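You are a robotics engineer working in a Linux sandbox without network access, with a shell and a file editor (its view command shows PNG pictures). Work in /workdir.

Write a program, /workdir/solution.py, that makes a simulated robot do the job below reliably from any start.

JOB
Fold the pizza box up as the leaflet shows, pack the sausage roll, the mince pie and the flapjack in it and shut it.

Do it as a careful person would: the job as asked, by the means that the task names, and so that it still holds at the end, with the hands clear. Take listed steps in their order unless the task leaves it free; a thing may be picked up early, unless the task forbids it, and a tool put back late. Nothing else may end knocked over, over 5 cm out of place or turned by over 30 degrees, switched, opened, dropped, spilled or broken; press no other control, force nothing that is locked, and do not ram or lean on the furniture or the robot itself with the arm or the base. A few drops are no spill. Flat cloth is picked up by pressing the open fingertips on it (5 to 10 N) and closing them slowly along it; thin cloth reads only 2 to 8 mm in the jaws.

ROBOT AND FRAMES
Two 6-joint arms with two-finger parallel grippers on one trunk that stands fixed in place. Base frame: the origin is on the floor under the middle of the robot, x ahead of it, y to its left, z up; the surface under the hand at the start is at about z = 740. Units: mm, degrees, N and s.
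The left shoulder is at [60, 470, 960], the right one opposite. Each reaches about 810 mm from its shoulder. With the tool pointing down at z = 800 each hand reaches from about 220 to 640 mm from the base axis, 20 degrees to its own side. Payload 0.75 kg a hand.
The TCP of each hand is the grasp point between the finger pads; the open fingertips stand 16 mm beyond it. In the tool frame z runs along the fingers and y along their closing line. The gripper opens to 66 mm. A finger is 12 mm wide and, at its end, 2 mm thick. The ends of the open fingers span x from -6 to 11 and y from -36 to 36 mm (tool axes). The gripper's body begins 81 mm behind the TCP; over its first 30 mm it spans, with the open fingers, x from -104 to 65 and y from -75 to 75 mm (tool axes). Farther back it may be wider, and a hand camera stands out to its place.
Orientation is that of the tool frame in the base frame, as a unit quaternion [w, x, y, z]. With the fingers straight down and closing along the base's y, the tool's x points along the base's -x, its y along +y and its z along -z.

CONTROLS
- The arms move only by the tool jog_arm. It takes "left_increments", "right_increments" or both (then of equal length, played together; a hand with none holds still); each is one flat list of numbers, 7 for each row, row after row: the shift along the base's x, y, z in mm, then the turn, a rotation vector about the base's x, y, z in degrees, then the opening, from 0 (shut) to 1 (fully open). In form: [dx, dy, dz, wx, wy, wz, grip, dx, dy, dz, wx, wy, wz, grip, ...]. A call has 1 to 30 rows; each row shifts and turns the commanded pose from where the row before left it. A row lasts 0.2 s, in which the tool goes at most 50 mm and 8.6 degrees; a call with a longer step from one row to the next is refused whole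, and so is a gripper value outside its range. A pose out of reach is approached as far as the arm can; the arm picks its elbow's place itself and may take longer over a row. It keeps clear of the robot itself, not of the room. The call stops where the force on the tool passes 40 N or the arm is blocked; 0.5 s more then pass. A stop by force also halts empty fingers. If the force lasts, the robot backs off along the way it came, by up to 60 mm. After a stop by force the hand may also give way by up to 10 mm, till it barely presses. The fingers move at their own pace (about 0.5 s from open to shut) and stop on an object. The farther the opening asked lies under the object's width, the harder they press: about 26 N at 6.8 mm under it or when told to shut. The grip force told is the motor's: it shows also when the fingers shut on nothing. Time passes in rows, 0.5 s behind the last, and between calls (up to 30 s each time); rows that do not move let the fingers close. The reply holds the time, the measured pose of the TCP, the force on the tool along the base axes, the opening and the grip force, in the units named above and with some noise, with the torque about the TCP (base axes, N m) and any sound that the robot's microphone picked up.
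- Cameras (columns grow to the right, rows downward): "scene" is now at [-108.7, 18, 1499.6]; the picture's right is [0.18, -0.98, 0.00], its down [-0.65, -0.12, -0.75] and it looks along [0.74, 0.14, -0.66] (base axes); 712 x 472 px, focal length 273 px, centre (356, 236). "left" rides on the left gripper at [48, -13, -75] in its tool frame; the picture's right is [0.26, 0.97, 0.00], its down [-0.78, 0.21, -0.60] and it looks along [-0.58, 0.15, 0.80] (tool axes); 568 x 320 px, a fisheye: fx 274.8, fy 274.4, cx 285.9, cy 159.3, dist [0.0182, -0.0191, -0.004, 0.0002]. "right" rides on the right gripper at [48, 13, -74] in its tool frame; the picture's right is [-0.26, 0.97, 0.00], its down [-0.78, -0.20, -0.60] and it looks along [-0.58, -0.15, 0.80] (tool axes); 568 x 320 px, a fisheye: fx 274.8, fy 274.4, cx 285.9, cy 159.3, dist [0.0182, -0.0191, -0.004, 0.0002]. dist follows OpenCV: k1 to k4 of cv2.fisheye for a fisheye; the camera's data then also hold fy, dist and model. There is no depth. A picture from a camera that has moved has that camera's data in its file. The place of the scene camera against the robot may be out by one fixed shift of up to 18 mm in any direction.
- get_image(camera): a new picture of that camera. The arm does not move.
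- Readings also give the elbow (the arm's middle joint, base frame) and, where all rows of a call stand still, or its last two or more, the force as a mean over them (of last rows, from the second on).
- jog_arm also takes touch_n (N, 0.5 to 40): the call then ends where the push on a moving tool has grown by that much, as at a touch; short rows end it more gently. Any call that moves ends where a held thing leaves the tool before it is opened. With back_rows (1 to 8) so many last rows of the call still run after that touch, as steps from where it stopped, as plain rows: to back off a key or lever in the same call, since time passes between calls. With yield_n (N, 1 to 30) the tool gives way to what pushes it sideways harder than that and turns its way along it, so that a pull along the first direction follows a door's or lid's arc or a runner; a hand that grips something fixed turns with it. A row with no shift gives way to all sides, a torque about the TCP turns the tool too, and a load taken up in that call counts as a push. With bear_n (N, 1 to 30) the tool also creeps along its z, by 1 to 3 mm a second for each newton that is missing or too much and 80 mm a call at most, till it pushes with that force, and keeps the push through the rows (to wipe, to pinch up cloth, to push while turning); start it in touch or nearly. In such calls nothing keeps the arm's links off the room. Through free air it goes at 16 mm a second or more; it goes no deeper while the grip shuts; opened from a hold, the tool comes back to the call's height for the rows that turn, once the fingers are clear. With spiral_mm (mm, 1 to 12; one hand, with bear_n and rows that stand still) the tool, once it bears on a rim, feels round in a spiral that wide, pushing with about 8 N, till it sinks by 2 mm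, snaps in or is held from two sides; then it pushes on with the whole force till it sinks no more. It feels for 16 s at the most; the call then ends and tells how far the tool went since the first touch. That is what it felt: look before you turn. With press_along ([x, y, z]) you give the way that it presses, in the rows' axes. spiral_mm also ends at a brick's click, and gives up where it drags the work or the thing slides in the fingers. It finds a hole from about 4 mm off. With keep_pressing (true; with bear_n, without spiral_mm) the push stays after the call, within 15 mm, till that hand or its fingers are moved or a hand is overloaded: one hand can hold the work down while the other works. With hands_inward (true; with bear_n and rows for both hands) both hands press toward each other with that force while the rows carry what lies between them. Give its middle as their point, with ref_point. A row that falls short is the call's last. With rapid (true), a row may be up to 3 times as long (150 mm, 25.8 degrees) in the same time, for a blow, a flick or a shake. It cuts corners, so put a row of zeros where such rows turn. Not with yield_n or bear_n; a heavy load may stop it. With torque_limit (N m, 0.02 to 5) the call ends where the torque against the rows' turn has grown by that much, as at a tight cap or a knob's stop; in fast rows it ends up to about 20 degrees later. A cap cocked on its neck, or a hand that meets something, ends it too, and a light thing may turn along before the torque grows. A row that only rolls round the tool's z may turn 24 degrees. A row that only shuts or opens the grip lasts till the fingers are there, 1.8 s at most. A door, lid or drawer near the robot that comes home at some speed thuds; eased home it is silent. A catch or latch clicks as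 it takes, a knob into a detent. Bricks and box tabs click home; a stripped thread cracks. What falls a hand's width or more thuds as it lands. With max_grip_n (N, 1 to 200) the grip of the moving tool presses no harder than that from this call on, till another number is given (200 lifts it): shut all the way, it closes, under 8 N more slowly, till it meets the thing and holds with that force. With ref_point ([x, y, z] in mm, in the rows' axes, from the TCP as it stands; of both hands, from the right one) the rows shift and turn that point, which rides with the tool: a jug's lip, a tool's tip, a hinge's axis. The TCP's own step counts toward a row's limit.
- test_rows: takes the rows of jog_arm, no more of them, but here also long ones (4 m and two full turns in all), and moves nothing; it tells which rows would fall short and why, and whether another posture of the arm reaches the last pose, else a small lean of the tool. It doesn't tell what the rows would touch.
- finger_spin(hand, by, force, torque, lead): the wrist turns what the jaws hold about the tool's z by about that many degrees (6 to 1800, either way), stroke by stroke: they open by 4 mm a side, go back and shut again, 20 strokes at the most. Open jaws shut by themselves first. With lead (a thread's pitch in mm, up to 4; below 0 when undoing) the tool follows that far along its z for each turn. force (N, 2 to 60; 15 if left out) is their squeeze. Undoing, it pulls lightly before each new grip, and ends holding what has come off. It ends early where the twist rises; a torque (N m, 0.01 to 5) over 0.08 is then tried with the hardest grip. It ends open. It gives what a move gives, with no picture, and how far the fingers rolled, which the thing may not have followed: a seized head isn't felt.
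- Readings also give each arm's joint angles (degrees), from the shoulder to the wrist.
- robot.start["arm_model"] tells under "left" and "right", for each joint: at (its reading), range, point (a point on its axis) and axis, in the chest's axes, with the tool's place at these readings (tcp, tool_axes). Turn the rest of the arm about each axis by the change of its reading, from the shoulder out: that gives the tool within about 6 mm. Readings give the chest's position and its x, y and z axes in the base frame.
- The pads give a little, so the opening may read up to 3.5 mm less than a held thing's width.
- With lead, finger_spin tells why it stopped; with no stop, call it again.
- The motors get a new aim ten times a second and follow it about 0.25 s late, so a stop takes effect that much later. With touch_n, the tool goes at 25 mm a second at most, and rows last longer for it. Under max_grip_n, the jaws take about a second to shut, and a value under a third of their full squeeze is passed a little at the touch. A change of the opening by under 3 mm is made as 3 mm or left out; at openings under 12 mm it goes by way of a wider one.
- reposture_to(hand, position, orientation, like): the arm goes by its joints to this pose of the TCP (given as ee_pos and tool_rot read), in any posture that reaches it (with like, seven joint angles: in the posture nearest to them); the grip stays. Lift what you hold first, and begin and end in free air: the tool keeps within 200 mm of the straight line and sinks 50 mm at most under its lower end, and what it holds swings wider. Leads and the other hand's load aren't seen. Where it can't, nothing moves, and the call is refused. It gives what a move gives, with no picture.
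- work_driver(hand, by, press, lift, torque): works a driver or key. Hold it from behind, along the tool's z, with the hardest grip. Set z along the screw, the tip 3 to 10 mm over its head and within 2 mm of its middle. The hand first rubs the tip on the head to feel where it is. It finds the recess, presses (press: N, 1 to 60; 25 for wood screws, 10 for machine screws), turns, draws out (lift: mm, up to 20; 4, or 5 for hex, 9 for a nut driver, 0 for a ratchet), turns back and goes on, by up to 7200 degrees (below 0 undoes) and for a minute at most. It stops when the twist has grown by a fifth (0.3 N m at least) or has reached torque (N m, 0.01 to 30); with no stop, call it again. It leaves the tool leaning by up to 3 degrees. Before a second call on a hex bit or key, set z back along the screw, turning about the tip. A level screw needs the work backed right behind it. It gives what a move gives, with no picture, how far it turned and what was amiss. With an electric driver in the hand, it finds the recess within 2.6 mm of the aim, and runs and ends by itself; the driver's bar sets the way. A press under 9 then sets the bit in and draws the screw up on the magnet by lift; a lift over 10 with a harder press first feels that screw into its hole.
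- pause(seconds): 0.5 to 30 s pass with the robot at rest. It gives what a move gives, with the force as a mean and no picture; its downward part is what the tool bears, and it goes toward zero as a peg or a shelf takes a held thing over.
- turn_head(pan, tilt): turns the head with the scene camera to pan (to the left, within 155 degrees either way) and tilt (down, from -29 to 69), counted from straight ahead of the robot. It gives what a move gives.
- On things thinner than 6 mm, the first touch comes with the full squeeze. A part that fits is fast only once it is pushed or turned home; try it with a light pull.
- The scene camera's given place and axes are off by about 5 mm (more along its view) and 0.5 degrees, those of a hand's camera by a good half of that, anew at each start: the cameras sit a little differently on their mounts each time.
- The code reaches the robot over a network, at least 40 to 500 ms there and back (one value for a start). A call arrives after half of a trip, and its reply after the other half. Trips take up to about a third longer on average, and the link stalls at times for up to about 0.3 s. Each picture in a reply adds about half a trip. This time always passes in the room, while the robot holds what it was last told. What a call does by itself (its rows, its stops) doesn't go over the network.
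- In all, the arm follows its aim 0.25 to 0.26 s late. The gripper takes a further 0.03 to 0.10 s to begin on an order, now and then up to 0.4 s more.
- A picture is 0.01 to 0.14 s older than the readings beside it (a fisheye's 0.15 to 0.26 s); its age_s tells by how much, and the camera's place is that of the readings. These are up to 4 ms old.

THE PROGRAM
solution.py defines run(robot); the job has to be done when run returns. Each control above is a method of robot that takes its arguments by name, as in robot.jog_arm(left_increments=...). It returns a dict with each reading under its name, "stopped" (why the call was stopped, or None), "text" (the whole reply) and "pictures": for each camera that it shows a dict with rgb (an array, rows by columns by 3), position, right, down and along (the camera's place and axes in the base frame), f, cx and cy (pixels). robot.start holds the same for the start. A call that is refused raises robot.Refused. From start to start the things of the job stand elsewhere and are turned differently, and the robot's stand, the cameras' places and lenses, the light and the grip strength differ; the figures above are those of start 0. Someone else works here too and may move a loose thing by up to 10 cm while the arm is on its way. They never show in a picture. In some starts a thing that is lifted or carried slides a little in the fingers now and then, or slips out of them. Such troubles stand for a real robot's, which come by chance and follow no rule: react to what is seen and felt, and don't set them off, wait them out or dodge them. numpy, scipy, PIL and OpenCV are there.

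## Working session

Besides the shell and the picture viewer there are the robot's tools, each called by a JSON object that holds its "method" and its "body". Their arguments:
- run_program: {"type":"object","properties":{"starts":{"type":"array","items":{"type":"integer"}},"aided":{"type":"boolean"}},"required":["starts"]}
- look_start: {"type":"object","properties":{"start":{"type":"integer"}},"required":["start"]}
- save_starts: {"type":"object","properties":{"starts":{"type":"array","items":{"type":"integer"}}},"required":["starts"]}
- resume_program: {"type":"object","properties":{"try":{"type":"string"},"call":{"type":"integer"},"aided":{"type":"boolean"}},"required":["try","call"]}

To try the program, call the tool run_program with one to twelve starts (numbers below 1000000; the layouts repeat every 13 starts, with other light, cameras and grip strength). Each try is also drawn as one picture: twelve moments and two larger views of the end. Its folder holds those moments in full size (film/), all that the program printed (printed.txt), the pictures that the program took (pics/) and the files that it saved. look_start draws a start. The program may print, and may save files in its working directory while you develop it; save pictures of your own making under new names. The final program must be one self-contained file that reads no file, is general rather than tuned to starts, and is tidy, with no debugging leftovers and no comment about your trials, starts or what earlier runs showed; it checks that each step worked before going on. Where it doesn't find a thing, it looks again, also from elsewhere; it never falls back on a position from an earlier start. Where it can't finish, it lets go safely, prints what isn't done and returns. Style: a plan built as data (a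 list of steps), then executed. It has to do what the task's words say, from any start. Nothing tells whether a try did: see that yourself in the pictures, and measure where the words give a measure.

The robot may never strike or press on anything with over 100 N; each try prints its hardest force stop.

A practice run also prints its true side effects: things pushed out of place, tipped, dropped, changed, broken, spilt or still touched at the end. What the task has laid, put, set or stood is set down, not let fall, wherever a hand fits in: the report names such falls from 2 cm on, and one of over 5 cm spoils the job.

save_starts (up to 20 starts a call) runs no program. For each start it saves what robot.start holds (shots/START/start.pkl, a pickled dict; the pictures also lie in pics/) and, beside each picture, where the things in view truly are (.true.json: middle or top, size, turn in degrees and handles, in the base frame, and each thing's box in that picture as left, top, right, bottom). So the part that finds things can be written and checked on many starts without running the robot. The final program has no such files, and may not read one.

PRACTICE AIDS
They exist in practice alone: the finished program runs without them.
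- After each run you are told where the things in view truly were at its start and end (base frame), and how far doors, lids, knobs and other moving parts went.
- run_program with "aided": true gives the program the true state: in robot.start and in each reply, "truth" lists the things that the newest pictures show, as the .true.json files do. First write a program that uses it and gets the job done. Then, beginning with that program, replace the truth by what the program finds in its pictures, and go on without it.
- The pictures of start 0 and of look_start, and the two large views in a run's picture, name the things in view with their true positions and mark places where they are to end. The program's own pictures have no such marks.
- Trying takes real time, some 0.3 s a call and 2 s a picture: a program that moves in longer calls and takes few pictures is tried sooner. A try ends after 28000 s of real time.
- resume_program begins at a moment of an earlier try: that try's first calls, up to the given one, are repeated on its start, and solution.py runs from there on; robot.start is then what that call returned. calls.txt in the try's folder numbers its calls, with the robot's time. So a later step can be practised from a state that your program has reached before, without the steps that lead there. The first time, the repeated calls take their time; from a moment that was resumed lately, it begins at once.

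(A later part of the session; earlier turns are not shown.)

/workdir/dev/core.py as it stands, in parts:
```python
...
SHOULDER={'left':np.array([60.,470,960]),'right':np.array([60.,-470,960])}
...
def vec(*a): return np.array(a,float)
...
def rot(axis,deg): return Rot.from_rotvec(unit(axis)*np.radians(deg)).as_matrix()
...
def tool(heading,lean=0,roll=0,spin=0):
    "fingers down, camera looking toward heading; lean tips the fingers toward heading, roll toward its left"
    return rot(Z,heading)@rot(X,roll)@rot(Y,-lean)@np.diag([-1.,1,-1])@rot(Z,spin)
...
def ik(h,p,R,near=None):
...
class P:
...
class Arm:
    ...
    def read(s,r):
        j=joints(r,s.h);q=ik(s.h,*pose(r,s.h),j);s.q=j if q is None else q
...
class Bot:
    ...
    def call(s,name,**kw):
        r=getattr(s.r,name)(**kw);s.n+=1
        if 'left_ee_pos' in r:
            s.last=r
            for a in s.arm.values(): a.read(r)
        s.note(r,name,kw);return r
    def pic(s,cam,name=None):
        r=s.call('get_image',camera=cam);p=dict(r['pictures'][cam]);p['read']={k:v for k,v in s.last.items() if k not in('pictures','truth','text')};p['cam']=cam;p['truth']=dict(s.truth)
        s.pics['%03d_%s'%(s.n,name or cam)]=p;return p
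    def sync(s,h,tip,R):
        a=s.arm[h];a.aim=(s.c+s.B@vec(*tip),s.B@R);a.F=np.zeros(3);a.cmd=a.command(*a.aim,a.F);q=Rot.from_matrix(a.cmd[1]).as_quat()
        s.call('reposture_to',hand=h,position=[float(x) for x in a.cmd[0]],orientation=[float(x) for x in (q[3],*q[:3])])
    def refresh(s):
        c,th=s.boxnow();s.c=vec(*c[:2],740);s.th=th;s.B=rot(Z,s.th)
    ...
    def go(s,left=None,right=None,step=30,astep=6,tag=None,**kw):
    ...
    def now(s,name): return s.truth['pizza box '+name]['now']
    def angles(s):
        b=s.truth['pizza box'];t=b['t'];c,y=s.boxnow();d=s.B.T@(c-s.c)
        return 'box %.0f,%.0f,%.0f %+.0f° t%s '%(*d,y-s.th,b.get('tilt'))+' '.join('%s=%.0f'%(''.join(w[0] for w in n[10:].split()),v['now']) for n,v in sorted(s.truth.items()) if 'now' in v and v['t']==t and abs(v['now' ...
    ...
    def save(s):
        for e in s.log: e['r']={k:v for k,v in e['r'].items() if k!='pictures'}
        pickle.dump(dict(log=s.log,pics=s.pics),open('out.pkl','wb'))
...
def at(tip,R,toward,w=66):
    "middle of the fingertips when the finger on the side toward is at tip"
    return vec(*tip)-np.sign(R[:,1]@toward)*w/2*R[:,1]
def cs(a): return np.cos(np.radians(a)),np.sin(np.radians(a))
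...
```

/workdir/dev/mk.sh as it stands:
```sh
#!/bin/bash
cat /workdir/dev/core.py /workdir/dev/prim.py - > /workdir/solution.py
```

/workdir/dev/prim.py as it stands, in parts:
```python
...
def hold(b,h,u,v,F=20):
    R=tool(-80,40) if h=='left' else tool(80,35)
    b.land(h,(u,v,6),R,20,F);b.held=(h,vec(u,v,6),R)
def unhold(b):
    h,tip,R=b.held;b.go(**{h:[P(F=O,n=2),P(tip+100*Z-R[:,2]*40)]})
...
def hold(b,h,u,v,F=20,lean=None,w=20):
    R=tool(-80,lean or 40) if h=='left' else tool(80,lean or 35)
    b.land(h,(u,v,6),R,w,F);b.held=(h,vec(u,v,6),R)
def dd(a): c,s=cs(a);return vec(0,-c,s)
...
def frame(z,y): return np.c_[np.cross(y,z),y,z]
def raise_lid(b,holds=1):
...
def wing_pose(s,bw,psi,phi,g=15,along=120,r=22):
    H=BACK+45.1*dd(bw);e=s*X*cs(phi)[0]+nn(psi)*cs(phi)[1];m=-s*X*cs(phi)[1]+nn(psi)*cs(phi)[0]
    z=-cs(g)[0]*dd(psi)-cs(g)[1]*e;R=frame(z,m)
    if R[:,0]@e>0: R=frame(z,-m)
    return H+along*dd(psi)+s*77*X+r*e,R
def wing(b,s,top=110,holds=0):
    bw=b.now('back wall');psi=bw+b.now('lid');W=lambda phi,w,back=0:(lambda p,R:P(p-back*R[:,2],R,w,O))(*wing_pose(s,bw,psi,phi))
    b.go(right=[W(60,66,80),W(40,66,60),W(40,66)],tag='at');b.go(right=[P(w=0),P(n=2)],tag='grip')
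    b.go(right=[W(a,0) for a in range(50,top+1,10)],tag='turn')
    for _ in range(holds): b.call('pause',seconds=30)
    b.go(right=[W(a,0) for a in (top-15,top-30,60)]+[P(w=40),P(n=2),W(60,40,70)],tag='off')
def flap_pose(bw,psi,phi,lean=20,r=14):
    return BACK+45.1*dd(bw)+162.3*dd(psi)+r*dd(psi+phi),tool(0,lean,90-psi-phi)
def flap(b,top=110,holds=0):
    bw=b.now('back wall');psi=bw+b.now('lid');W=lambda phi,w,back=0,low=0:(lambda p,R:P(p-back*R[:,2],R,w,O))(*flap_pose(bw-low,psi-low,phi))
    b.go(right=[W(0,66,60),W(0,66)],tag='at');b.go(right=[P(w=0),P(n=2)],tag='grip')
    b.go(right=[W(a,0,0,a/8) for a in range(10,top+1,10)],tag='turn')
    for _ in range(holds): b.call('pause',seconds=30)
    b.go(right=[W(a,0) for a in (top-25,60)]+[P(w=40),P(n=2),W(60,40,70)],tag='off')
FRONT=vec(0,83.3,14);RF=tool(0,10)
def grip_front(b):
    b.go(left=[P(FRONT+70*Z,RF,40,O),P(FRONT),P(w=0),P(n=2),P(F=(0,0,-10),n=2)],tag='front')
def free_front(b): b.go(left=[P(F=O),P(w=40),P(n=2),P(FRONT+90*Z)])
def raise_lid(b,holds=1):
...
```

View /workdir/start0/pics/000_scene.png

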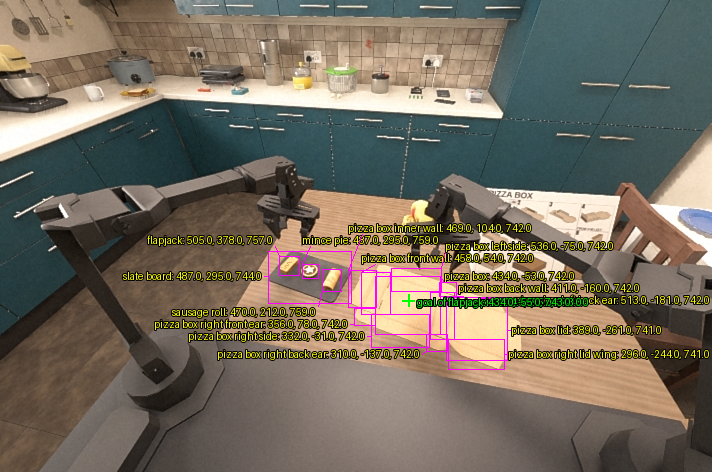

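View /workdir/runs/038_start4/film.png

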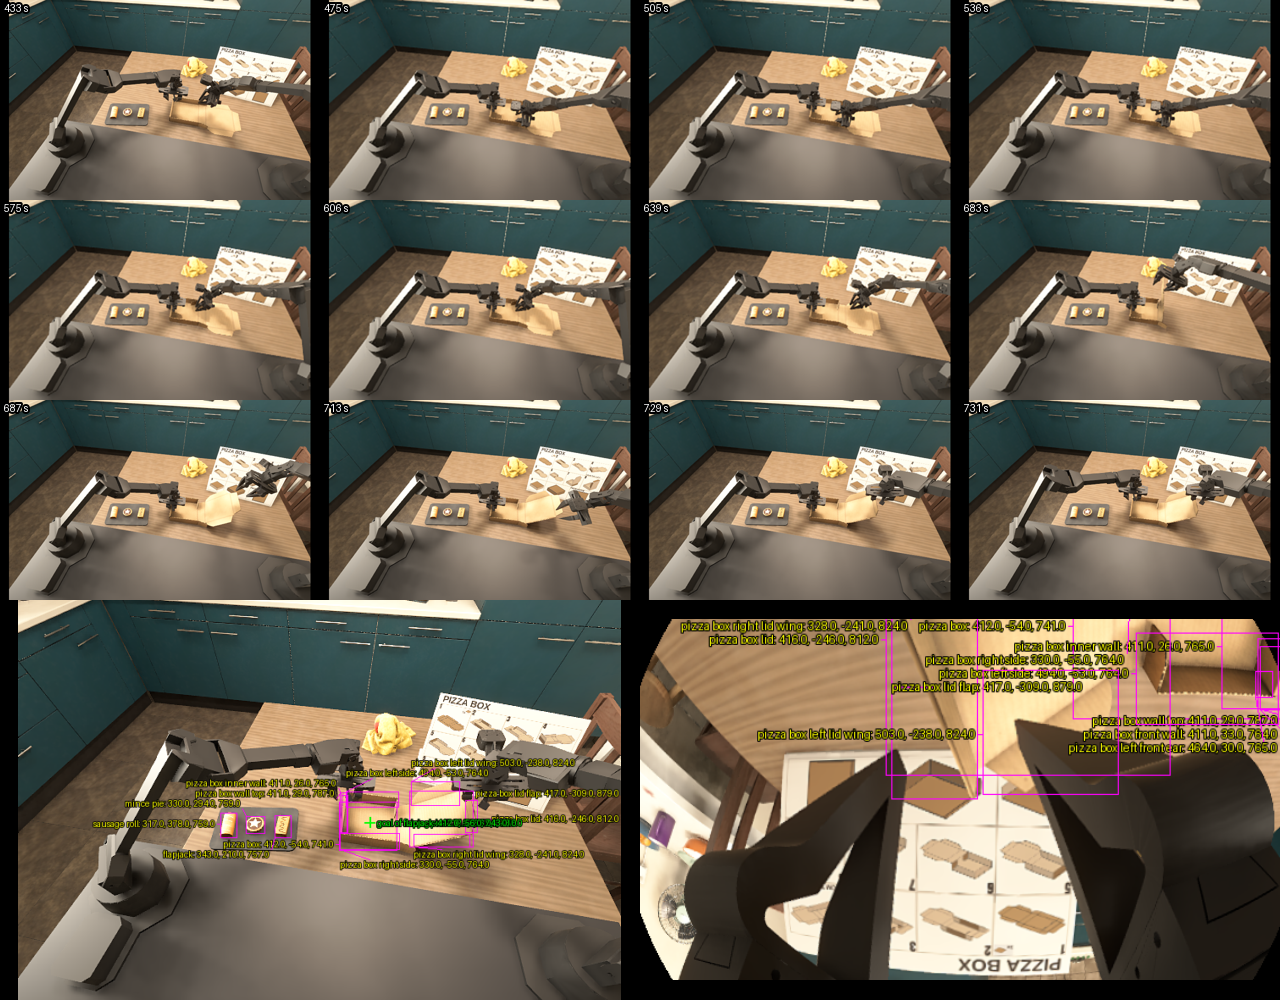

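```bash
cd /workdir; cat runs/035_start4/printed.txt | cut -c1-220 | head -20; cat runs/038_start4/calls.txt | tail -40 | cut -c1-200; cat dev/mont.py dev/zoom.py dev/dv.py
```

```text
#4 press top l [ -0.4  60.  110.7] e [-0.4  0.   0.7] F [ 1 -1 -6] w 29.7 0.2 box 1,-1,1 +0° t0 fw=89 iw=99 lbe=-1 lfe=90 ls=89 rbe=-11 rfe=90 rs=89 wt=80
#6 ear r [-27.4 -70.4  13.9] e [ 0.  -2.1 -0.3] F [-3 -6  5] w 40.2 0.0 box 1,-1,1 +0° t0 fw=89 iw=99 lbe=-1 lfe=90 ls=89 rbe=124 rfe=90 rs=89 wt=80
#8 tap r [-61.1 -69.9  33.7] e [-0.2 -1.7 -0.4] F [-6 -6  3] w 40.5 0.9 box 1,-1,1 +0° t0 fw=90 iw=99 lfe=90 ls=89 rbe=78 rfe=90 rs=92 wt=80
#9 off r [-82.4 -87.9  73.9] e [ 0.5  0.3 -0.2] F [ 4  6 -5] w 40.2 0.1 box 1,-1,1 +0° t0 fw=90 iw=99 lbe=-1 lfe=90 ls=89 rbe=68 rfe=90 rs=91 wt=80
#10 ear r [ 29.5 -69.8  15.2] e [ 2.1 -1.5  1. ] F [-7 -8  3] w 40.2 0.0 box 1,-1,1 +0° t0 fw=90 iw=99 lbe=126 lfe=90 ls=89 rbe=68 rfe=90 rs=91 wt=80
#12 tap r [ 64.5 -68.5  35. ] e [ 3.6 -0.3  0.9] F [14  8 -6] w 40.8 2.7 box 0,-1,1 -0° t0 fw=90 iw=99 lbe=76 lfe=90 llw=1 ls=89 rbe=68 rfe=90 rs=91 wt=80
#13 off r [ 85.2 -88.1  73.9] e [ 2.2  0.1 -0.2] F [10  6 -5] w 40.2 0.1 box 0,-1,1 -0° t0 fw=90 iw=99 lbe=76 lfe=90 llw=1 ls=89 rbe=68 rfe=90 rs=91 wt=80
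MARK 15 [404. -59. 740.] -1.85917900082773
#18 grip l [-79.9  37.4  22.2] e [ 2.1 -2.6  2.2] F [-2  5  6] w 1.8 33.0 box -0,2,2 +1° t0 fw=89 iw=99 lbe=76 llw=1 rbe=68 rfe=90 rs=89 wt=80
#19 tilt l [-72.8  11.1 101.7] e [ 9.2  4.6 12.5] F [-8 20  7] w 2.1 33.2 box 4,-13,53 +1° t27 bw=11 fw=89 iw=99 lbe=76 llw=1 l=16 rbe=68 rfe=90 rs=88 wt=80
   back box 4,-3,2 +2° t0 fw=89 iw=99 lbe=76 lfe=90 l=2 rbe=68 rfe=90 rs=89 wt=80
  #23 stopped in row 19 (right hand): the force on the tool passed its limit at 60 N (the readings are from after the stop); the commanded pose is now the measured one
#23 under r [   3.6 -321.    12.5] e [0. 0. 0.] F [-4 -2 11] w 65.4 0.1 box 0,-1,1 +0° t0 fw=89 iw=99 lbe=76 lfe=90 ls=89 l=2 rbe=68 rfe=90 rs=89 wt=80
#24 up r [ -2.3 -36.1 235.6] e [-2.3  3.3 -1.2] F [-2 -2  2] w 66.0 0.0 box 0,-1,1 +0° t0 fw=89 iw=99 lbe=76 lfe=90 ls=89 l=2 rbe=68 rfe=90 rs=89 wt=80
#26 off r [  -0.5 -244.5  232.1] e [-0.5  0.2 -4.2] F [ 1  0 -5] w 66.0 0.2 box 0,-1,2 +0° t0 fw=89 iw=99 lbe=76 lfe=90 ls=89 l=2 rbe=68 rfe=90 rs=89 wt=80
MARK 28 [408. -62. 740.] 0.0
89 430.5 s jog_arm
90 432.5 s jog_arm
91 432.6 s get_image
92 432.7 s get_image
93 433.9 s reposture_to
94 434.9 s reposture_to
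95 438.3 s jog_arm
96 444.1 s jog_arm
97 474.8 s pause
98 505.4 s pause
99 536.0 s pause
100 538.8 s jog_arm
101 544.4 s jog_arm
102 575.0 s pause
103 605.6 s pause
104 636.2 s pause
105 639.0 s jog_arm
106 642.8 s jog_arm
107 644.7 s jog_arm
108 646.3 s jog_arm
109 647.7 s jog_arm
110 651.9 s jog_arm
111 682.5 s pause
112 686.5 s jog_arm
113 686.6 s get_image
114 690.7 s jog_arm
115 692.3 s jog_arm
116 695.7 s jog_arm
117 699.7 s jog_arm
118 703.8 s jog_arm
119 705.4 s jog_arm
120 708.8 s jog_arm
121 712.8 s jog_arm
122 712.9 s get_image
123 718.3 s jog_arm
124 719.9 s jog_arm
125 725.0 s jog_arm
126 728.6 s jog_arm
127 728.7 s get_image
128 731.1 s jog_arm
import sys,pickle,glob,numpy as np,cv2
from PIL import Image
run=sorted(glob.glob('/workdir/runs/*'))[-1] if len(sys.argv)<2 or sys.argv[1]=='-' else glob.glob('/workdir/runs/%s*'%sys.argv[1])[0]
o=pickle.load(open(run+'/out.pkl','rb'));ims=[]
sel=sys.argv[2].split(',') if len(sys.argv)>2 else None
sys.path.insert(0,'/workdir/dev');from dv import project
for k,p in o['pics'].items():
    if sel and not any(s in k for s in sel): continue
    im=p['rgb']
    if p['cam']=='scene':
        c=np.array(p['truth']['pizza box']['centre'])+[0,-40,30] if 'pizza box' in p.get('truth',{}) else np.array([400,-60,770.])
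        u,v=project(p,c);w=p['f']*.34;M=np.array([[w/284,0,u-w],[0,w/284,v-w*160/284]])
        im=cv2.warpAffine(im,M,(568,320),flags=cv2.INTER_CUBIC|cv2.WARP_INVERSE_MAP)
    else: im=im[::-1,::-1].copy()
    cv2.putText(im,k,(4,16),0,.55,(0,255,0),2);ims.append(im)
while len(ims)%3: ims.append(0*ims[0])
m=Image.fromarray(np.vstack([np.hstack(ims[i:i+3]) for i in range(0,len(ims),3)]))
s=float(sys.argv[3]) if len(sys.argv)>3 else .75
m.resize((int(m.width*s),int(m.height*s)),Image.LANCZOS).save('/workdir/pics/m.png');print(run,len(ims))
import sys,pickle,glob,numpy as np,cv2
from PIL import Image
run=sorted(glob.glob('/workdir/runs/*'))[-1] if sys.argv[1]=='-' else glob.glob('/workdir/runs/%s*'%sys.argv[1])[0]
o=pickle.load(open(run+'/out.pkl','rb'));x,y,w=map(int,sys.argv[2:5]);ims=[]
for k,p in o['pics'].items():
    if len(sys.argv)>5 and not any(s in k for s in sys.argv[5].split(',')): continue
    im=cv2.resize(p['rgb'][::-1,::-1][y-w:y+w,x-w:x+w],(320,320),interpolation=cv2.INTER_CUBIC);cv2.putText(im,k,(4,16),0,.55,(0,255,0),2);ims.append(im)
Image.fromarray(np.hstack(ims)).save('/workdir/pics/m.png')
import json,pickle,numpy as np,cv2
from PIL import Image
from scipy.spatial.transform import Rotation as Rot
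np.set_printoptions(precision=2,suppress=True,linewidth=160)
def project(p,X):
    d=X-p['position']; x=d@p['right'];y=d@p['down'];z=d@p['along']
    if p.get('model')=='fisheye':
        r=np.hypot(x,y)+1e-9; th=np.arctan2(r,z);k=p['dist'];t2=th*th
        s=th*(1+t2*(k[0]+t2*(k[1]+t2*(k[2]+t2*k[3]))))/r
        return np.stack([p['cx']+p['f']*x*s,p['cy']+p['fy']*y*s],-1)
    return np.stack([p['cx']+p['f']*x/z,p['cy']+p['f']*y/z],-1)
def truth(i):
    t={}
    for c in ['scene','left','right']:
        for th in json.load(open(f'/workdir/shots/{i}/pics/000_{c}.true.json'))['things']: t[th['name']]=th
    return t
def boxpose(t):
    b=t['pizza box']; c=np.array(b['centre']);y=np.radians(b['yaw']-180);num=0;den=0
    for n,th in t.items():
        if 'pivot' in th and 'ear' not in n and 'wing' not in n:
            d=(np.array(th['pivot'])-c)[:2]; a=np.arctan2(d[1],d[0])-y; a=(a+np.pi/4)%(np.pi/2)-np.pi/4
            num+=a*(d@d);den+=d@d
    return c,y+num/den
def rectify(p,c,y,ur=(-150,150),vr=(-350,200),s=2,z=743):
    v,u=np.meshgrid(np.arange(vr[1],vr[0],-1/s),np.arange(ur[1],ur[0],-1/s))
    X=np.stack([c[0]+u*np.cos(y)-v*np.sin(y),c[1]+u*np.sin(y)+v*np.cos(y),0*u+z],-1)
    q=project(p,X).astype(np.float32)
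    return cv2.remap(p['rgb'],q[...,0],q[...,1],cv2.INTER_CUBIC)
```

```bash
cd /workdir; python3 -c "
from PIL import Image
ims=[Image.open('runs/038_start4/film/'+n) for n in ('00_433s.png','01_475s.png','04_575s.png','07_683s.png')]
print(ims[0].size)
W,H=ims[0].size
m=Image.new('RGB',(1200,900))
for i,im in enumerate(ims):
    m.paste(im.crop((int(W*.45),int(H*.33),int(W*.85),int(H*.78))).resize((600,450),Image.BICUBIC),(600*(i%2),450*(i//2)))
m.save('pics/m.png')
"
python3 - <<'E'
import pickle,numpy as np
np.set_printoptions(precision=1,suppress=True,linewidth=170)
o=pickle.load(open('/workdir/runs/038_start4/out.pkl','rb'))
for i in (1,2,3,4):
    e=o['log'][i];print(i,e['name'],e['r'].get('right_ee_pos'),e['r'].get('right_width'))
    if 'right_increments' in e['kw']:
        r=np.array(e['kw']['right_increments']).reshape(-1,7);print(np.c_[np.cumsum(r[:,:3],0)+o['log'][i-1]['cmd']['right'][0],r[:,3:]])
    print(e['r']['text'][-400:])
E
```

```text
(640, 400)
1 reposture_to [377.7, -257.8, 901.9] 20.4
7, -257.8, 901.9]
right_tool_rot: [0.144, -0.639, 0.751, 0.086]
right_force: [7.3, 4.8, -3.0]
right_ft_torque: [0.09, -0.14, -0.07]
right_width: 20.4
right_grasp_force: 0.0
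right_joint angles: [26.8, 4.1, 0.0, 119.1, 19.3, 44.5, -66.4]
right_elbow: [132.0, -434.1, 1255.0]
chest position: [-0.1, 0.1, 959.8]
chest axes: [[1.0, 0.0, 0.0], [0.0, 1.0, 0.0], [0.0, 0.0, 1.0]]
head pan, tilt: [10.0, 50.6]
2 reposture_to [376.8, -258.5, 902.1] 20.4
6.8, -258.5, 902.1]
right_tool_rot: [0.142, -0.64, 0.75, 0.085]
right_force: [7.9, 3.7, -2.3]
right_ft_torque: [0.09, -0.13, -0.09]
right_width: 20.4
right_grasp_force: 0.0
right_joint angles: [26.8, 4.0, 0.0, 119.2, 19.1, 44.6, -66.4]
right_elbow: [132.0, -434.1, 1255.0]
chest position: [-0.1, 0.1, 959.8]
chest axes: [[1.0, 0.0, 0.0], [0.0, 1.0, 0.0], [0.0, 0.0, 1.0]]
head pan, tilt: [10.0, 50.6]
3 jog_arm [376.3, -258.8, 902.1] 20.4
orce: [5.7, 3.7, -2.3]
right_ft_torque: [0.09, -0.07, -0.05]
right_width: 20.4
right_grasp_force: 0.1
right_joint angles: [26.8, 4.0, 0.0, 119.2, 19.1, 44.6, -66.4]
right_elbow: [132.0, -434.1, 1255.0]
left joints allow a turn about the tool's z of: [230.0, -110.0]
chest position: [-0.3, 0.1, 959.8]
chest axes: [[1.0, 0.0, 0.0002], [0.0, 1.0, 0.0], [-0.0002, 0.0, 1.0]]
head pan, tilt: [10.0, 50.6]
4 jog_arm [358.9, -118.6, 770.3] 39.6
[[ 368.2 -245.8  900.     0.9   -2.1    2.     0.4]
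 [ 357.1 -236.7  881.2    0.1   -0.8    1.6    0.4]
 [ 347.  -227.1  869.5    0.6   -1.8    1.6    0.4]
 [ 336.9 -217.5  857.7    0.6   -1.7    1.6    0.5]
 [ 326.9 -208.2  846.     0.5   -1.7    1.6    0.5]
 [ 316.9 -199.1  834.1    0.4   -1.7    1.5    0.6]
 [ 307.  -190.7  821.9    0.2   -1.7    1.5    0.6]
 [ 309.3 -186.6  806.2   -0.2   -0.2   -0.     0.6]
 [ 307.9 -185.9  787.5   -0.8    0.4    0.     0.6]
 [ 305.4 -185.   768.6   -0.8    0.7    0.1    0.6]
 [ 315.7 -185.5  769.5    0.4   -0.    -0.5    0.6]
 [ 325.4 -185.5  770.2    0.1   -0.3   -0.3    0.6]
 [ 333.  -185.7  770.7    0.1   -0.1    0.     0.6]
 [ 338.8 -184.8  771.1    0.1   -0.1    0.1    0.6]
 [ 344.5 -182.9  771.5    0.1   -0.1    0.1    0.6]
 [ 349.9 -180.1  771.9    0.1   -0.1    0.1    0.6]
 [ 355.  -176.3  772.3    0.1   -0.1    0.1    0.6]
 [ 359.6 -171.7  772.7    0.1   -0.1    0.1    0.6]
 [ 361.8 -164.4  773.     0.2   -0.1    0.5    0.6]
 [ 364.9 -158.1  773.3    0.2   -0.     0.1    0.6]
 [ 367.2 -151.2  773.6    0.2   -0.     0.1    0.6]
 [ 368.3 -143.9  773.8    0.1   -0.     0.1    0.6]
 [ 368.4 -136.3  774.     0.1   -0.     0.1    0.6]
 [ 367.1 -128.6  774.2    0.1    0.     0.1    0.6]
 [ 363.1 -119.2  774.5    0.2   -0.3    0.1    0.6]
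 [ 357.6 -109.6  774.6    0.2    0.1    0.3    0.6]]
force: [-2.9, -5.6, 4.5]
right_ft_torque: [0.01, 0.2, 0.07]
right_width: 39.6
right_grasp_force: 0.1
right_joint angles: [46.7, 29.2, 0.0, 115.9, 41.3, 10.1, -86.9]
right_elbow: [195.9, -325.9, 1193.0]
right joints allow a turn about the tool's z of: [260.0, -90.0]
chest position: [-0.3, 0.1, 959.8]
chest axes: [[1.0, 0.0, 0.0002], [0.0, 1.0, 0.0], [-0.0002, 0.0, 1.0]]
head pan, tilt: [10.0, 50.6]
```

View /workdir/pics/m.png

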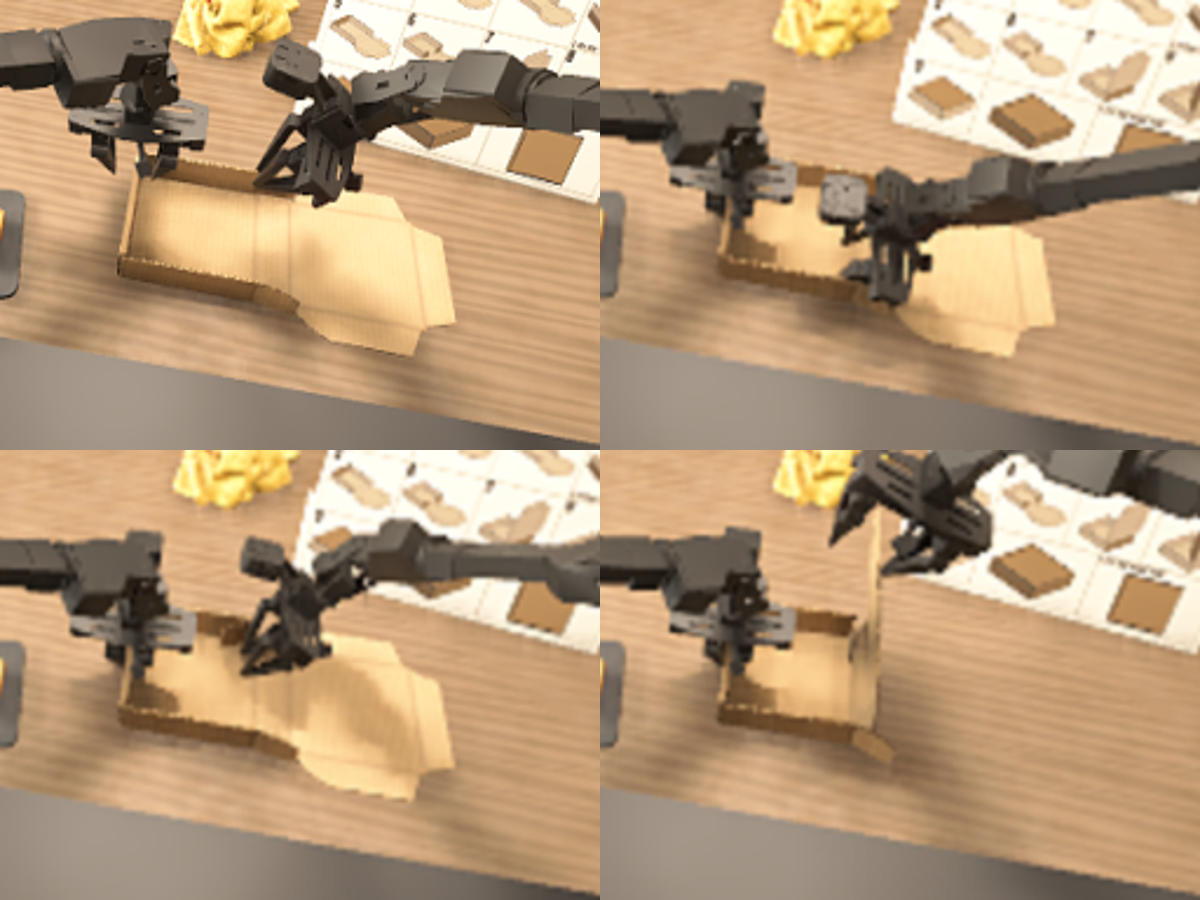

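```bash
cd /workdir; cat >> dev/prim.py <<'E'
def ear(b,s,e,holds=1,top=130,F=3):
    "s: side (+1 far), e: end (+1 front)"
    h='left' if e>0 else 'right';R1=tool(-90*e,25 if s<0 else 32,-12*s*e);inn=-s*X;out=e*Y;p0=vec(s*82.5,e*83.2,0);r=42 if e>0 else 38
    def V(p,q,z=10,f=O,w=40,n=1): return P(at(p0+inn*p+out*q+z*Z,R1,-inn,w),R1,w,f,n)
    def arc(a,f):
        c,sn=cs(a);k=2+5*abs(sn);return V(r*sn-k*c,r*c+k*sn,f=(inn*c-out*sn)*f)
    b.go(**{h:[V(-28,r+10,66),P(n=2),V(-28,r,n=3)]},tag='beside')
    b.go(**{h:[arc(a,2) for a in range(-10,111,10)]+[arc(top,F)]},step=20,tag='ear')
    for _ in range(holds): b.call('pause',seconds=30);print('    ',b.angles())
    b.go(**{h:[arc(a,0) for a in (110,100,90,80,70)]+[V(35,45),V(35,55,62)]},step=20,tag='off')
    if e>0: b.go(**{h:[V(-25,-25,62),V(-25,-25,30),V(-8,-25,30),V(2,-25,30,inn*1.5),P(n=2),V(-15,-25,30),V(-15,-25,70)]},step=20,tag='tap')
def carry(b,to):
    "move the tray by its front wall, held in the left hand"
    d=b.B.T@(vec(*to,740)-b.c)
    b.go(left=[P(F=O),P(FRONT+d,b.B.T@RF,n=6),P(n=2)],tag='carried');b.refresh();b.go(left=P(FRONT,RF,F=(0,0,-10),n=3))
E
dev/mk.sh <<'E'
def exp(b):
    b.sync('right',(-20,-200,150),tool(80,20));b.sync('left',(0,100,150),tool(0,10));b.refresh()
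    grip_front(b)
    ear(b,-1,-1,2,135);ear(b,1,-1,2,135);b.go(right=P((0,-200,150),tool(0,10)));b.refresh()
    carry(b,(400,10))
    print('MARK',b.n,b.c,b.th)
    raise_lid(b);b.pic('scene');b.refresh()
    print('MARK',b.n,b.c,b.th)
    if b.now('back wall')<25: return
    wing(b,1);wing(b,-1);flap(b);b.pic('scene');free_front(b)
    print('MARK',b.n,b.c,b.th)
E
```

```text
(no output)
```

{"method": "resume_program", "body": {"try": "034_start4", "call": 92, "aided": true}}

```text
start 4: the program ran to its end; ended at 631 s after 23 calls; force stops 0; side effects: bake box front is still touched; bake box inner is still touched; picture: runs/039_start4/film.png
truly, at the start (base frame, mm): pizza box middle [397.0, -62.0, 742.0], turned 180.0 degrees; sausage roll middle [317.0, 378.0, 759.0], turned -167.0 degrees; pizza box inside top [397.0, -63.0, 743.0], turned 180.0 degrees; mince pie middle [330.0, 294.0, 759.0], turned -171.0 degrees; flapjack middle [343.0, 210.0, 757.0], turned -176.0 degrees; pizza box right front ear middle [294.0, 51.0, 742.0], turned to 0.0 degrees (shut 90.0, open 0.0); pizza box right side middle [293.0, -61.0, 742.0], turned to -0.0 degrees (shut 90.0, open 0.0); pizza box front wall middle [398.0, 48.0, 742.0], turned to -0.0 degrees (shut 90.0, open 0.0); pizza box wall top middle [398.0, 74.0, 742.0], turned to 0.0 degrees (shut 90.0, open 0.0); pizza box inner wall middle [398.0, 99.0, 742.0], turned to 0.0 degrees (shut 90.0, open 0.0); slate board middle [330.0, 294.0, 744.0], turned -171.0 degrees; pizza box right back ear middle [293.0, -170.0, 742.0], turned to -0.0 degrees (shut 90.0, open 0.0); pizza box back wall middle [397.0, -171.0, 742.0], turned to -0.0 degrees (shut 90.0, open 0.0); pizza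 box left front ear middle [502.0, 49.0, 742.0], turned to 0.0 degrees (shut 90.0, open 0.0); pizza box left side middle [501.0, -62.0, 742.0], turned to -0.0 degrees (shut 90.0, open 0.0); pizza box left back ear middle [501.0, -171.0, 742.0], turned to -0.0 degrees (shut 90.0, open 0.0)
truly, at the end (base frame, mm): pizza box middle [402.0, 16.0, 742.0], turned -178.0 degrees; sausage roll middle [317.0, 378.0, 759.0], turned -167.0 degrees; pizza box inside top [402.0, 14.0, 743.0], turned -178.0 degrees; mince pie middle [330.0, 294.0, 759.0], turned -171.0 degrees; flapjack middle [343.0, 210.0, 757.0], turned -176.0 degrees; pizza box inner wall middle [399.0, 96.0, 765.0], turned to 99.5 degrees (shut 90.0, open 0.0); pizza box front wall middle [399.0, 103.0, 764.0], turned to 90.0 degrees (shut 90.0, open 0.0); pizza box wall top middle [399.0, 99.0, 787.0], turned to 81.0 degrees (shut 90.0, open 0.0); pizza box right front ear middle [346.0, 98.0, 765.0], turned to 89.6 degrees (shut 90.0, open 0.0); pizza box right side middle [320.0, 14.0, 764.0], turned to 88.8 degrees (shut 90.0, open 0.0); pizza box left side middle [484.0, 19.0, 764.0], turned to 88.8 degrees (shut 90.0, open 0.0); pizza box right back ear middle [347.0, -75.0, 765.0], turned to 75.2 degrees (shut 90.0, open 0.0); pizza box left back ear middle [463.0, -75.0, 765.0], turned to 67.7 degrees (shut 90.0, open 0.0); pizza box lid flap middle [411.0, -286.0, 802.0], turned to 1.3 degrees (shut 90.0, open 0.0); pizza box back wall middle [405.0, -93.0, 742.0], turned to -1.1 degrees (shut 90.0, open 0.0); slate board middle [330.0, 294.0, 744.0], turned -171.0 degrees
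truly, parts that move: pizza box right front ear turns from 90 (shut) to 0 (open) degrees: 0 at the start, 0 to 89.6 on the way, 89.6 at the end; pizza box right side turns from 90 (shut) to 0 (open) degrees: -0 at the start, -0 to 88.8 on the way, 88.8 at the end; pizza box front wall turns from 90 (shut) to 0 (open) degrees: -0 at the start, -0 to 90 on the way, 90 at the end; pizza box wall top turns from 90 (shut) to 0 (open) degrees: 0 at the start, 0 to 81 on the way, 81 at the end; pizza box inner wall turns from 90 (shut) to 0 (open) degrees: 0 at the start, 0 to 100.1 on the way, 99.5 at the end; pizza box right back ear turns from 90 (shut) to 0 (open) degrees: -0 at the start, -11.1 to 126.7 on the way, 75.2 at the end; pizza box back wall turns from 90 (shut) to 0 (open) degrees: -0 at the start, -1.7 to -0 on the way, -1.1 at the end; pizza box left front ear turns from 90 (shut) to 0 (open) degrees: 0 at the start, 0 to 0 on the way, 0 at the end
.5 -121.6   14.7] e [ 0.4 -0.4  0.6] F [-3 -5  3] w 39.6 0.0 box -0,1,2 +0° t0 fw=90 iw=100 lbe=-1 ls=89 rbe=-11 rfe=90 rs=89 wt=80
#5 ear r [-33.8 -57.6  15. ] e [-1.6  2.7  0.9] F [-2 -5  2] w 39.3 0.1 box -13,-1,2 -7° t0 fw=90 iw=100 lbe=-1 ls=89 rbe=114 rfe=90 rs=89 wt=80
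     box -12,-1,2 -7° t0 fw=90 iw=100 lbe=-1 ls=89 rbe=125 rfe=90 rs=89 wt=80
     box -12,-1,2 -6° t0 fw=90 iw=100 lbe=-1 ls=89 rbe=127 rfe=90 rs=89 wt=80
#8 off r [ -27.3 -137.5   66. ] e [ 0.6  0.7 -0.1] F [ 5  5 -6] w 39.6 0.1 box -12,-1,2 -6° t0 fw=90 iw=100 lbe=-1 ls=89 rbe=75 rfe=90 rs=89 wt=80
#9 beside r [  91.1 -121.5   14.1] e [ 0.2 -0.3 -0. ] F [-8 -4  3] w 39.6 0.1 box -12,-1,2 -6° t0 fw=90 iw=100 lbe=-1 llw=1 ls=89 rbe=75 rfe=90 rs=89 wt=80
#10 ear r [ 43.5 -72.8  14.1] e [ 11.3 -12.6  -0.1] F [ -9 -10   3] w 39.3 0.0 box 1,2,2 +1° t0 fw=90 iw=100 lbe=114 llw=1 ls=89 rbe=75 rfe=90 rs=89 wt=80
     box 3,3,2 +1° t0 fw=90 iw=100 lbe=114 llw=1 ls=89 rbe=75 rfe=90 rs=89 wt=80
     box 4,4,2 +2° t0 fw=90 iw=100 lbe=114 llw=1 ls=89 rbe=75 rfe=90 rs=89 wt=80
#13 off r [  29.7 -137.7   65.8] e [ 1.7  0.5 -0.4] F [ 8  4 -5] w 39.6 0.1 box 4,4,2 +2° t0 fw=90 iw=100 lbe=68 llw=1 ls=89 rbe=75 rfe=90 rs=89 wt=80
#15 carried l [ -6.3 146.5  15.2] e [ 1.4 -0.8  1.2] F [ 7 -9 -5] w 8.4 33.1 box -8,66,2 +0° t0 fw=90 iw=100 lbe=68 ls=89 rbe=75 rfe=90 rs=89 wt=80
MARK 16 [400.  12. 740.] 0.7864693488417416
#17 tipped l [ 1.1 86.6 15.2] e [1.1 0.3 0.5] F [ 6 -8 -3] w 8.4 33.2 box -1,6,19 +0° t12 fw=90 iw=100 llw=1 ls=89 rbe=75 rfe=90 rs=89 wt=80
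#17 tipped r [   1.7 -337.4  114.6] e [ 1.7 -0.7  1.2] F [0 1 2] w 66.0 0.1 box -1,6,19 +0° t12 fw=90 iw=100 llw=1 ls=89 rbe=75 rfe=90 rs=89 wt=80
#18 under r [  -0.7 -292.9   46.7] e [-0.7 -0.2  0.1] F [-6 -3  3] w 66.0 0.0 box 0,6,19 +0° t12 fw=90 iw=100 llw=1 ls=89 l=-3 rbe=75 rfe=90 rs=89 wt=80
#19 lowered l [ 0.3 85.3 14.7] e [0.3 2.  0.7] F [-6  8 14] w 8.4 32.5 box 0,6,1 +1° t0 fw=90 iw=100 llw=1 ls=89 l=4 rbe=75 rfe=90 rs=89 wt=81
#19 lowered r [   0.7 -289.1   45.7] e [ 0.7 -2.4 -0. ] F [-5 -3  3] w 66.0 0.0 box 0,6,1 +1° t0 fw=90 iw=100 llw=1 ls=89 l=4 rbe=75 rfe=90 rs=89 wt=81
#20 up r [ -1.9 -37.3 237.3] e [-1.9  2.   0.5] F [-6 -7 -2] w 66.0 0.0 box 1,6,2 +1° t0 bw=-2 fw=90 iw=100 lbe=68 ls=89 l=20 rbe=75 rfe=90 rs=89 wt=81
#22 off r [  -0.5 -244.   235. ] e [-0.5  0.6 -1.3] F [ 1  0 -5] w 66.0 0.0 box 2,4,2 +1° t0 bw=-1 fw=90 iw=100 lbe=68 ls=89 lf=1 rbe=75 rfe=90 rs=89 wt=81
MARK 23 [402.  16. 740.] 1.85917900082773
```

```bash
cd /workdir; cat > dev/reach.py <<'E'
exec(open('/workdir/dev/core.py').read());exec(open('/workdir/dev/prim.py').read())
def margin(h,c,th,tip,R):
    B=rot(Z,th);p=vec(*c,740)+B@vec(*tip);Rw=B@R;w=p-215.75*Rw[:,2];D=np.linalg.norm(w-SHOULDER[h])
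    q=ik(h,p-16*Rw[:,2],Rw,vec(30,20,100,0,50,0))
    pts=[p+Rw@vec(x,y,-s) for x,y,s in [(0,75,97),(0,-75,97),(-104,0,97),(65,0,97),(0,35,0),(0,-35,0),(0,40,200),(0,-40,200)]]
    deck=min(max(x[0]-188,x[2]-833) for x in pts);tab=min(x[2]-740 for x in pts)
    return '%s D%.0f deck%.0f tab%.0f q%s'%(h[0],D,deck,tab,None if q is None else q.round().astype(int))
E
cat >> dev/prim.py <<'E'
LID=vec(0,-86.6,46.6)
def lid_axes(e): c,s=cs(e);return vec(0,c,s),vec(0,-s,c)
def wing_hold(s,e,w,kappa,F=O,u=45,L=115,rho=38,lift=0):
    d,o=lid_axes(e);y=s*X*cs(rho)[0]-o*cs(rho)[1];z=(-o*cs(rho)[0]-s*X*cs(rho)[1])*cs(kappa)[0]-d*cs(kappa)[1]
    R=frame(z,y)
    if R[:,0]@d*s>0: R=frame(z,-y)
    return P(LID+L*d+(1.5+lift)*o+s*u*X+y*w/2,R,w,F)
E
python3 - <<'E'
exec(open('/workdir/dev/reach.py').read())
for c,th in (((385,30),0),((400,20),-15),((400,0),-30),((390,10),-40)):
    print(c,th)
    print(' ears pull',margin('left',c,th,(0,-150,10),tool(-90,30)),margin('left',c,th,(0,-74,6),tool(-90,30)))
    for psi,phi in ((0,35),(30,20),(68,15),(98,15)): print(' flap grip',psi,margin('right',c,th,*flap_pose(psi,psi,phi,10,16)))
    for s in (1,-1):
        for phi in (40,110): print(' wing',s,phi,margin('right',c,th,*wing_pose(s,47,50,phi,25)))
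    print(' flap',margin('right',c,th,*flap_pose(47,50,110)))
    for e,k in ((128,55),(90,30),(60,20),(22,5)):
        p=wing_hold(1,e,45,k);print(' hold',e,margin('right',c,th,p.tip,p.R),end=' ')
        if e<70: p=wing_hold(-1,e,45,k+15);print(margin('left',c,th,p.tip,p.R),end='')
        print()
    print(' front',margin('left',c,th,(0,55,80),tool(0,10,-35)),margin('right',c,th,(0,-70,45),tool(0,10,30)))
E
```

```text
(385, 30) 0
 ears pull l D582 deck122 tab10 q[ 56  65  44  22  48 -45] l D521 deck122 tab6 q[ 51  51  73  32  36 -62]
 flap grip 0 r D301 deck116 tab-18 q[  4  36 132  97  53 -83]
 flap grip 30 r D306 deck116 tab95 q[ 17   9 130  68  37 -35]
 flap grip 68 r D467 deck197 tab205 q[47 14 91 -3 63 49]
 flap grip 98 r D636 deck187 tab208 qNone
 wing 1 40 r D552 deck268 tab118 q[ 26  44  60  29  85 -26]
 wing 1 110 r D465 deck182 tab132 q[ 36  24  91  11  49 -77]
 wing -1 40 r D303 deck81 tab118 q[ 56   0 131  -9  20 -70]
 wing -1 110 r D407 deck95 tab132 q[ 42  14 107  21  56 -42]
 flap r D544 deck103 tab124 q[ 62  51  64 -52 115  48]
 hold 128 r D493 deck232 tab125 q[  20   43   82   71   80 -148] 
 hold 90 r D577 deck232 tab154 q[  29   56   47   59   91 -106] 
 hold 60 r D641 deck232 tab129 qNone l D548 deck76 tab129 q[ 73  44  62 -34  84 -39]
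 hold 22 r D707 deck232 tab58 qNone l D431 deck21 tab58 q[ 71  30 101 -49  46   1]
 front l D391 deck116 tab60 q[ 42  25 111  56  21  -3] r D433 deck116 tab28 q[ 48  34 100  35  20  21]
(400, 20) -15
 ears pull l D591 deck113 tab10 q[ 56  69  36  27  57 -60] l D545 deck133 tab6 q[ 50  56  63  34  48 -75]
 flap grip 0 r D203 deck37 tab-18 q[ 11  35 152 -48 -61  76]
 flap grip 30 r D229 deck89 tab95 q[ 27  -3 147  90  21 -38]
 flap grip 68 r D451 deck160 tab205 q[51 11 95 -7 64 69]
 flap grip 98 r D646 deck190 tab208 qNone
 wing 1 40 r D482 deck220 tab118 q[ 24  30  86  32  69 -21]
 wing 1 110 r D421 deck139 tab132 q[ 38  16 103   4  43 -56]
 wing -1 40 r D316 deck47 tab118 q[ 68   2 128 -35  29 -23]
 wing -1 110 r D382 deck69 tab132 q[ 48  10 113  20  48 -22]
 flap r D558 deck94 tab124 q[ 62  55  57 -42 127  56]
 hold 128 r D410 deck179 tab125 q[ 19  31 106 -97 -67  22] 
 hold 90 r D512 deck217 tab154 q[  27   41   76   64   74 -112] 
 hold 60 r D592 deck236 tab129 q[ 34  60  36  48  88 -72] l D514 deck76 tab129 q[ 72  36  75 -37  70 -48]
 hold 22 r D670 deck250 tab58 qNone l D407 deck52 tab58 q[ 66  27 107 -53  32 -11]
 front l D443 deck161 tab60 q[ 38  32  97  50  37 -11] r D419 deck105 tab28 q[ 52  32 104   8  13  62]
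(400, 0) -30
 ears pull l D599 deck96 tab10 q[ 58  72  29  29  67 -71] l D568 deck134 tab6 q[ 51  61  52  33  59 -84]
 flap grip 0 r D132 deck-34 tab-18 q[ 47  45 166  -1 -87  83]
 flap grip 30 r D176 deck49 tab95 q[ 52 -13 157  42  -8  43]
 flap grip 68 r D435 deck112 tab205 q[ 57   8 100 -11  66  91]
 flap grip 98 r D640 deck170 tab208 qNone
 wing 1 40 r D398 deck148 tab118 q[ 24  15 109  37  54 -14]
 wing 1 110 r D374 deck122 tab132 q[ 44   8 115  -6  39 -29]
 wing -1 40 r D345 deck25 tab118 q[ 78   7 122 -39  42   3]
 wing -1 110 r D361 deck54 tab132 q[ 56   6 118  14  41   4]
 flap r D559 deck94 tab124 q[ 61  55  56 -27 135  71]
 hold 128 r D314 deck111 tab125 q[ 21  20 129 -77 -57   9] 
 hold 90 r D430 deck167 tab154 q[  26   28  101   75   58 -119] 
 hold 60 r D524 deck212 tab129 q[ 32  42  72  53  67 -77] l D486 deck76 tab129 q[ 71  31  85 -39  58 -58]
 hold 22 r D612 deck251 tab58 qNone l D399 deck54 tab58 q[ 61  26 109 -50  20 -29]
 front l D497 deck194 tab60 q[ 37  40  81  44  51 -16] r D401 deck86 tab28 q[ 57  30 108 -36  14 122]
(390, 10) -40
 ears pull l D578 deck79 tab10 q[ 58  64  46  32  64 -84] l D559 deck128 tab6 q[ 51  59  56  34  63 -94]
 flap grip 0 r D161 deck-86 tab-18 q[  93   39  160 -133   68  -80]
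 flap grip 30 r D200 deck7 tab95 q[ 79  -8 153  97 -28  18]
 flap grip 68 r D446 deck112 tab205 q[ 64  10  96 -12  70 108]
 flap grip 98 r D649 deck148 tab208 qNone
 wing 1 40 r D349 deck123 tab118 q[ 31   8 121  39  43  -3]
 wing 1 110 r D364 deck109 tab132 q[ 53   6 117 -14  41  -5]
 wing -1 40 r D398 deck25 tab118 q[ 85  15 109 -37  54  13]
 wing -1 110 r D375 deck53 tab132 q[ 65   8 115   6  39  28]
 flap r D577 deck76 tab124 q[ 63  60  47 -13 144  84]
 hold 128 r D260 deck59 tab125 q[ 31  14 140 -52 -51  -3] 
 hold 90 r D382 deck124 tab154 q[  31   21  113   88   46 -124] 
 hold 60 r D483 deck181 tab129 q[ 34  34  86  58  54 -76] l D446 deck76 tab129 q[ 70  24  96 -41  47 -64]
 hold 22 r D576 deck240 tab58 q[ 36  59  47  42  75 -35] l D378 deck54 tab58 q[ 57  23 114 -42  11 -49]
 front l D513 deck206 tab60 q[ 36  43  75  42  60 -22] r D414 deck68 tab28 q[ 63  31 105 -46  23 145]
```

```bash
cd /workdir; cat >> dev/prim.py <<'E'
def carry(b,to,th=0):
    "move the tray by its front wall, held in the left hand"
    d=b.B.T@(vec(*to,740)-b.c);t=th-b.th
    b.go(left=[P(F=O)]+[P(d*k+rot(Z,t*k)@FRONT,rot(Z,t*k)@RF) for k in np.arange(1,11)/10]+[P(n=2)],tag='carried');b.refresh();b.go(left=P(FRONT,RF,F=(0,0,-10),n=3))
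def raise_lid(b):
    p=vec(0,88,0);T=lambda a,x:p+rot(X,-a)@(x-p)
    Q=lambda a,n=3:P(T(a,FRONT),rot(X,-a)@RF,0,(0,0,-3),n=n)
    def G(psi,phi,w,back=0,up=0,pull=0):
        t,R=flap_pose(psi,psi,phi,10,16);return P(t-back*R[:,2]+up*Z,R,w,pull*dd(psi))
    b.go(left=Q(10),right=G(0,35,66,60,70),tag='tipped')
    b.go(right=[G(0,35,66,60,15),P(n=2),G(0,35,66,0,40),P(n=2)],tag='at')
    b.go(right=[P(w=0),P(n=2)],tag='grip')
    b.go(left=Q(0,6),right=P(G(0,35,0,0,5).tip,n=6),tag='lowered')
    R=tool(-90,30)
    b.go(left=[P(F=O,w=40),P(n=2),P(FRONT+80*Z),P((0,-110,90),R,66),P(n=2),P((0,-150,10),n=4)],tag='behind')
    b.go(left=[P((0,-74,9),F=(0,4,0),n=8),P((0,-74,6),F=(0,4,-20),n=4)],right=[P(F=(0,-4,0),n=8),P(F=O,n=4)],tag='pulled')
    b.go(right=[G(a,np.interp(a,(0,30,90),(35,15,0)),0,pull=min(3,a/5)) for a in range(4,69,4)],tag='68')
    b.go(left=[P(F=O,n=3),P(vec(0,-74,6)-70*R[:,2],n=5)],right=G(68,5,0,pull=-2),tag='out')
    hold(b,'left',0,40)
    b.go(right=[G(a,0,0,pull=3) for a in range(72,97,4)],tag='96')
    b.go(right=[G(a,5,0) for a in range(88,47,-8)]+[P(w=66),P(n=2),G(48,5,66,70)],tag='off')
def wing(b,s,top=115,holds=0):
    bw=b.now('back wall');psi=bw+b.now('lid');W=lambda phi,w,back=0:(lambda p,R:P(p-back*R[:,2],R,w,O))(*wing_pose(s,bw,psi,phi,22))
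    b.go(right=[W(60,66,90),W(40,66,60),P(n=2),W(40,66)],tag='at');b.go(right=[P(w=0),P(n=2)],tag='grip')
    b.go(right=[W(a,0) for a in np.linspace(50,top,8)],tag='turn')
    for _ in range(holds): b.call('pause',seconds=30)
    b.go(right=[W(a,0) for a in (top-15,top-30,60)]+[P(w=40),P(n=2),W(60,40,80)],tag='off')
def close_lid(b):
    K=lambda e:np.interp(e,(25,60,90,135),(15,22,35,60))
    push=lambda e,f:-lid_axes(e)[1]*f
    e0=180-b.now('back wall')-b.now('lid')
    H=lambda e,F=O,lift=0:wing_hold(1,e,66,K(e),F,lift=lift)
    s=H(e0,lift=50);b.go(right=[P(s.tip+120*Z,s.R,66),s,P(n=2)],tag='behind')
    b.go(right=[H(e,push(e,2)-Z*np.interp(e,(68,100),(1.5,0))) for e in np.arange(e0,67,-6)],tag='68')
    free_front(b)
    N=lambda e,w,F=O,lift=0:wing_hold(-1,e,w,K(e)+15,F,lift=lift)
    s=N(68,66,lift=30);b.go(left=[P((-60,90,220)),P(s.tip+40*Z-30*X,s.R,66),s,P(n=2),N(68,66)],tag='beside')
    Fw=lambda s,e,f:push(e,1.2)-Z*.5-s*X*f
    both=lambda e,w,f:(N(e,w,Fw(-1,e,f)),wing_hold(1,e,w,K(e),Fw(1,e,f)))
    def run(seq,tag): l,r=zip(*[both(*x) for x in seq]);b.go(left=list(l),right=list(r),tag=tag)
    run([(62,w,(66-w)/28*5) for w in np.linspace(64,38,7)]+[(62,38,5)]*2,'squeeze');b.pic('scene')
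    run([(e,38,5) for e in range(59,40,-3)],'41')
    run([(e,38,5) for e in range(38,25,-3)],'26')
    run([(26,w,(66-w)/28*5) for w in np.linspace(40,66,5)],'open');b.pic('scene')
    b.go(left=N(26,66,lift=60),right=wing_hold(1,26,66,K(26),lift=60),tag='free')
    b.call('pause',seconds=3);print(b.angles())
E
dev/mk.sh <<'E'
def exp(b):
    b.sync('right',(-20,-200,150),tool(80,20));b.sync('left',(0,100,150),tool(-80,30));b.refresh()
    hold(b,'left',0,30)
    ear(b,-1,-1,0,130);ear(b,1,-1,0,130);b.go(right=P((0,-230,150),tool(0,10)));unhold(b);b.refresh()
    grip_front(b);carry(b,(385,30))
    print('MARK',b.n,b.c,b.th)
    raise_lid(b);b.pic('scene');b.refresh()
    print('MARK',b.n,b.c,b.th)
    if b.now('back wall')<25: return
    wing(b,1);wing(b,-1);flap(b);b.pic('scene');unhold(b);b.refresh()
    b.go(right=P((0,-330,260),tool(45,20)));grip_front(b);carry(b,(385,-5),-40)
    print('MARK',b.n,b.c,b.th)
    close_lid(b)
    print('MARK',b.n,b.c,b.th)
E
```

```text
(no output)
```

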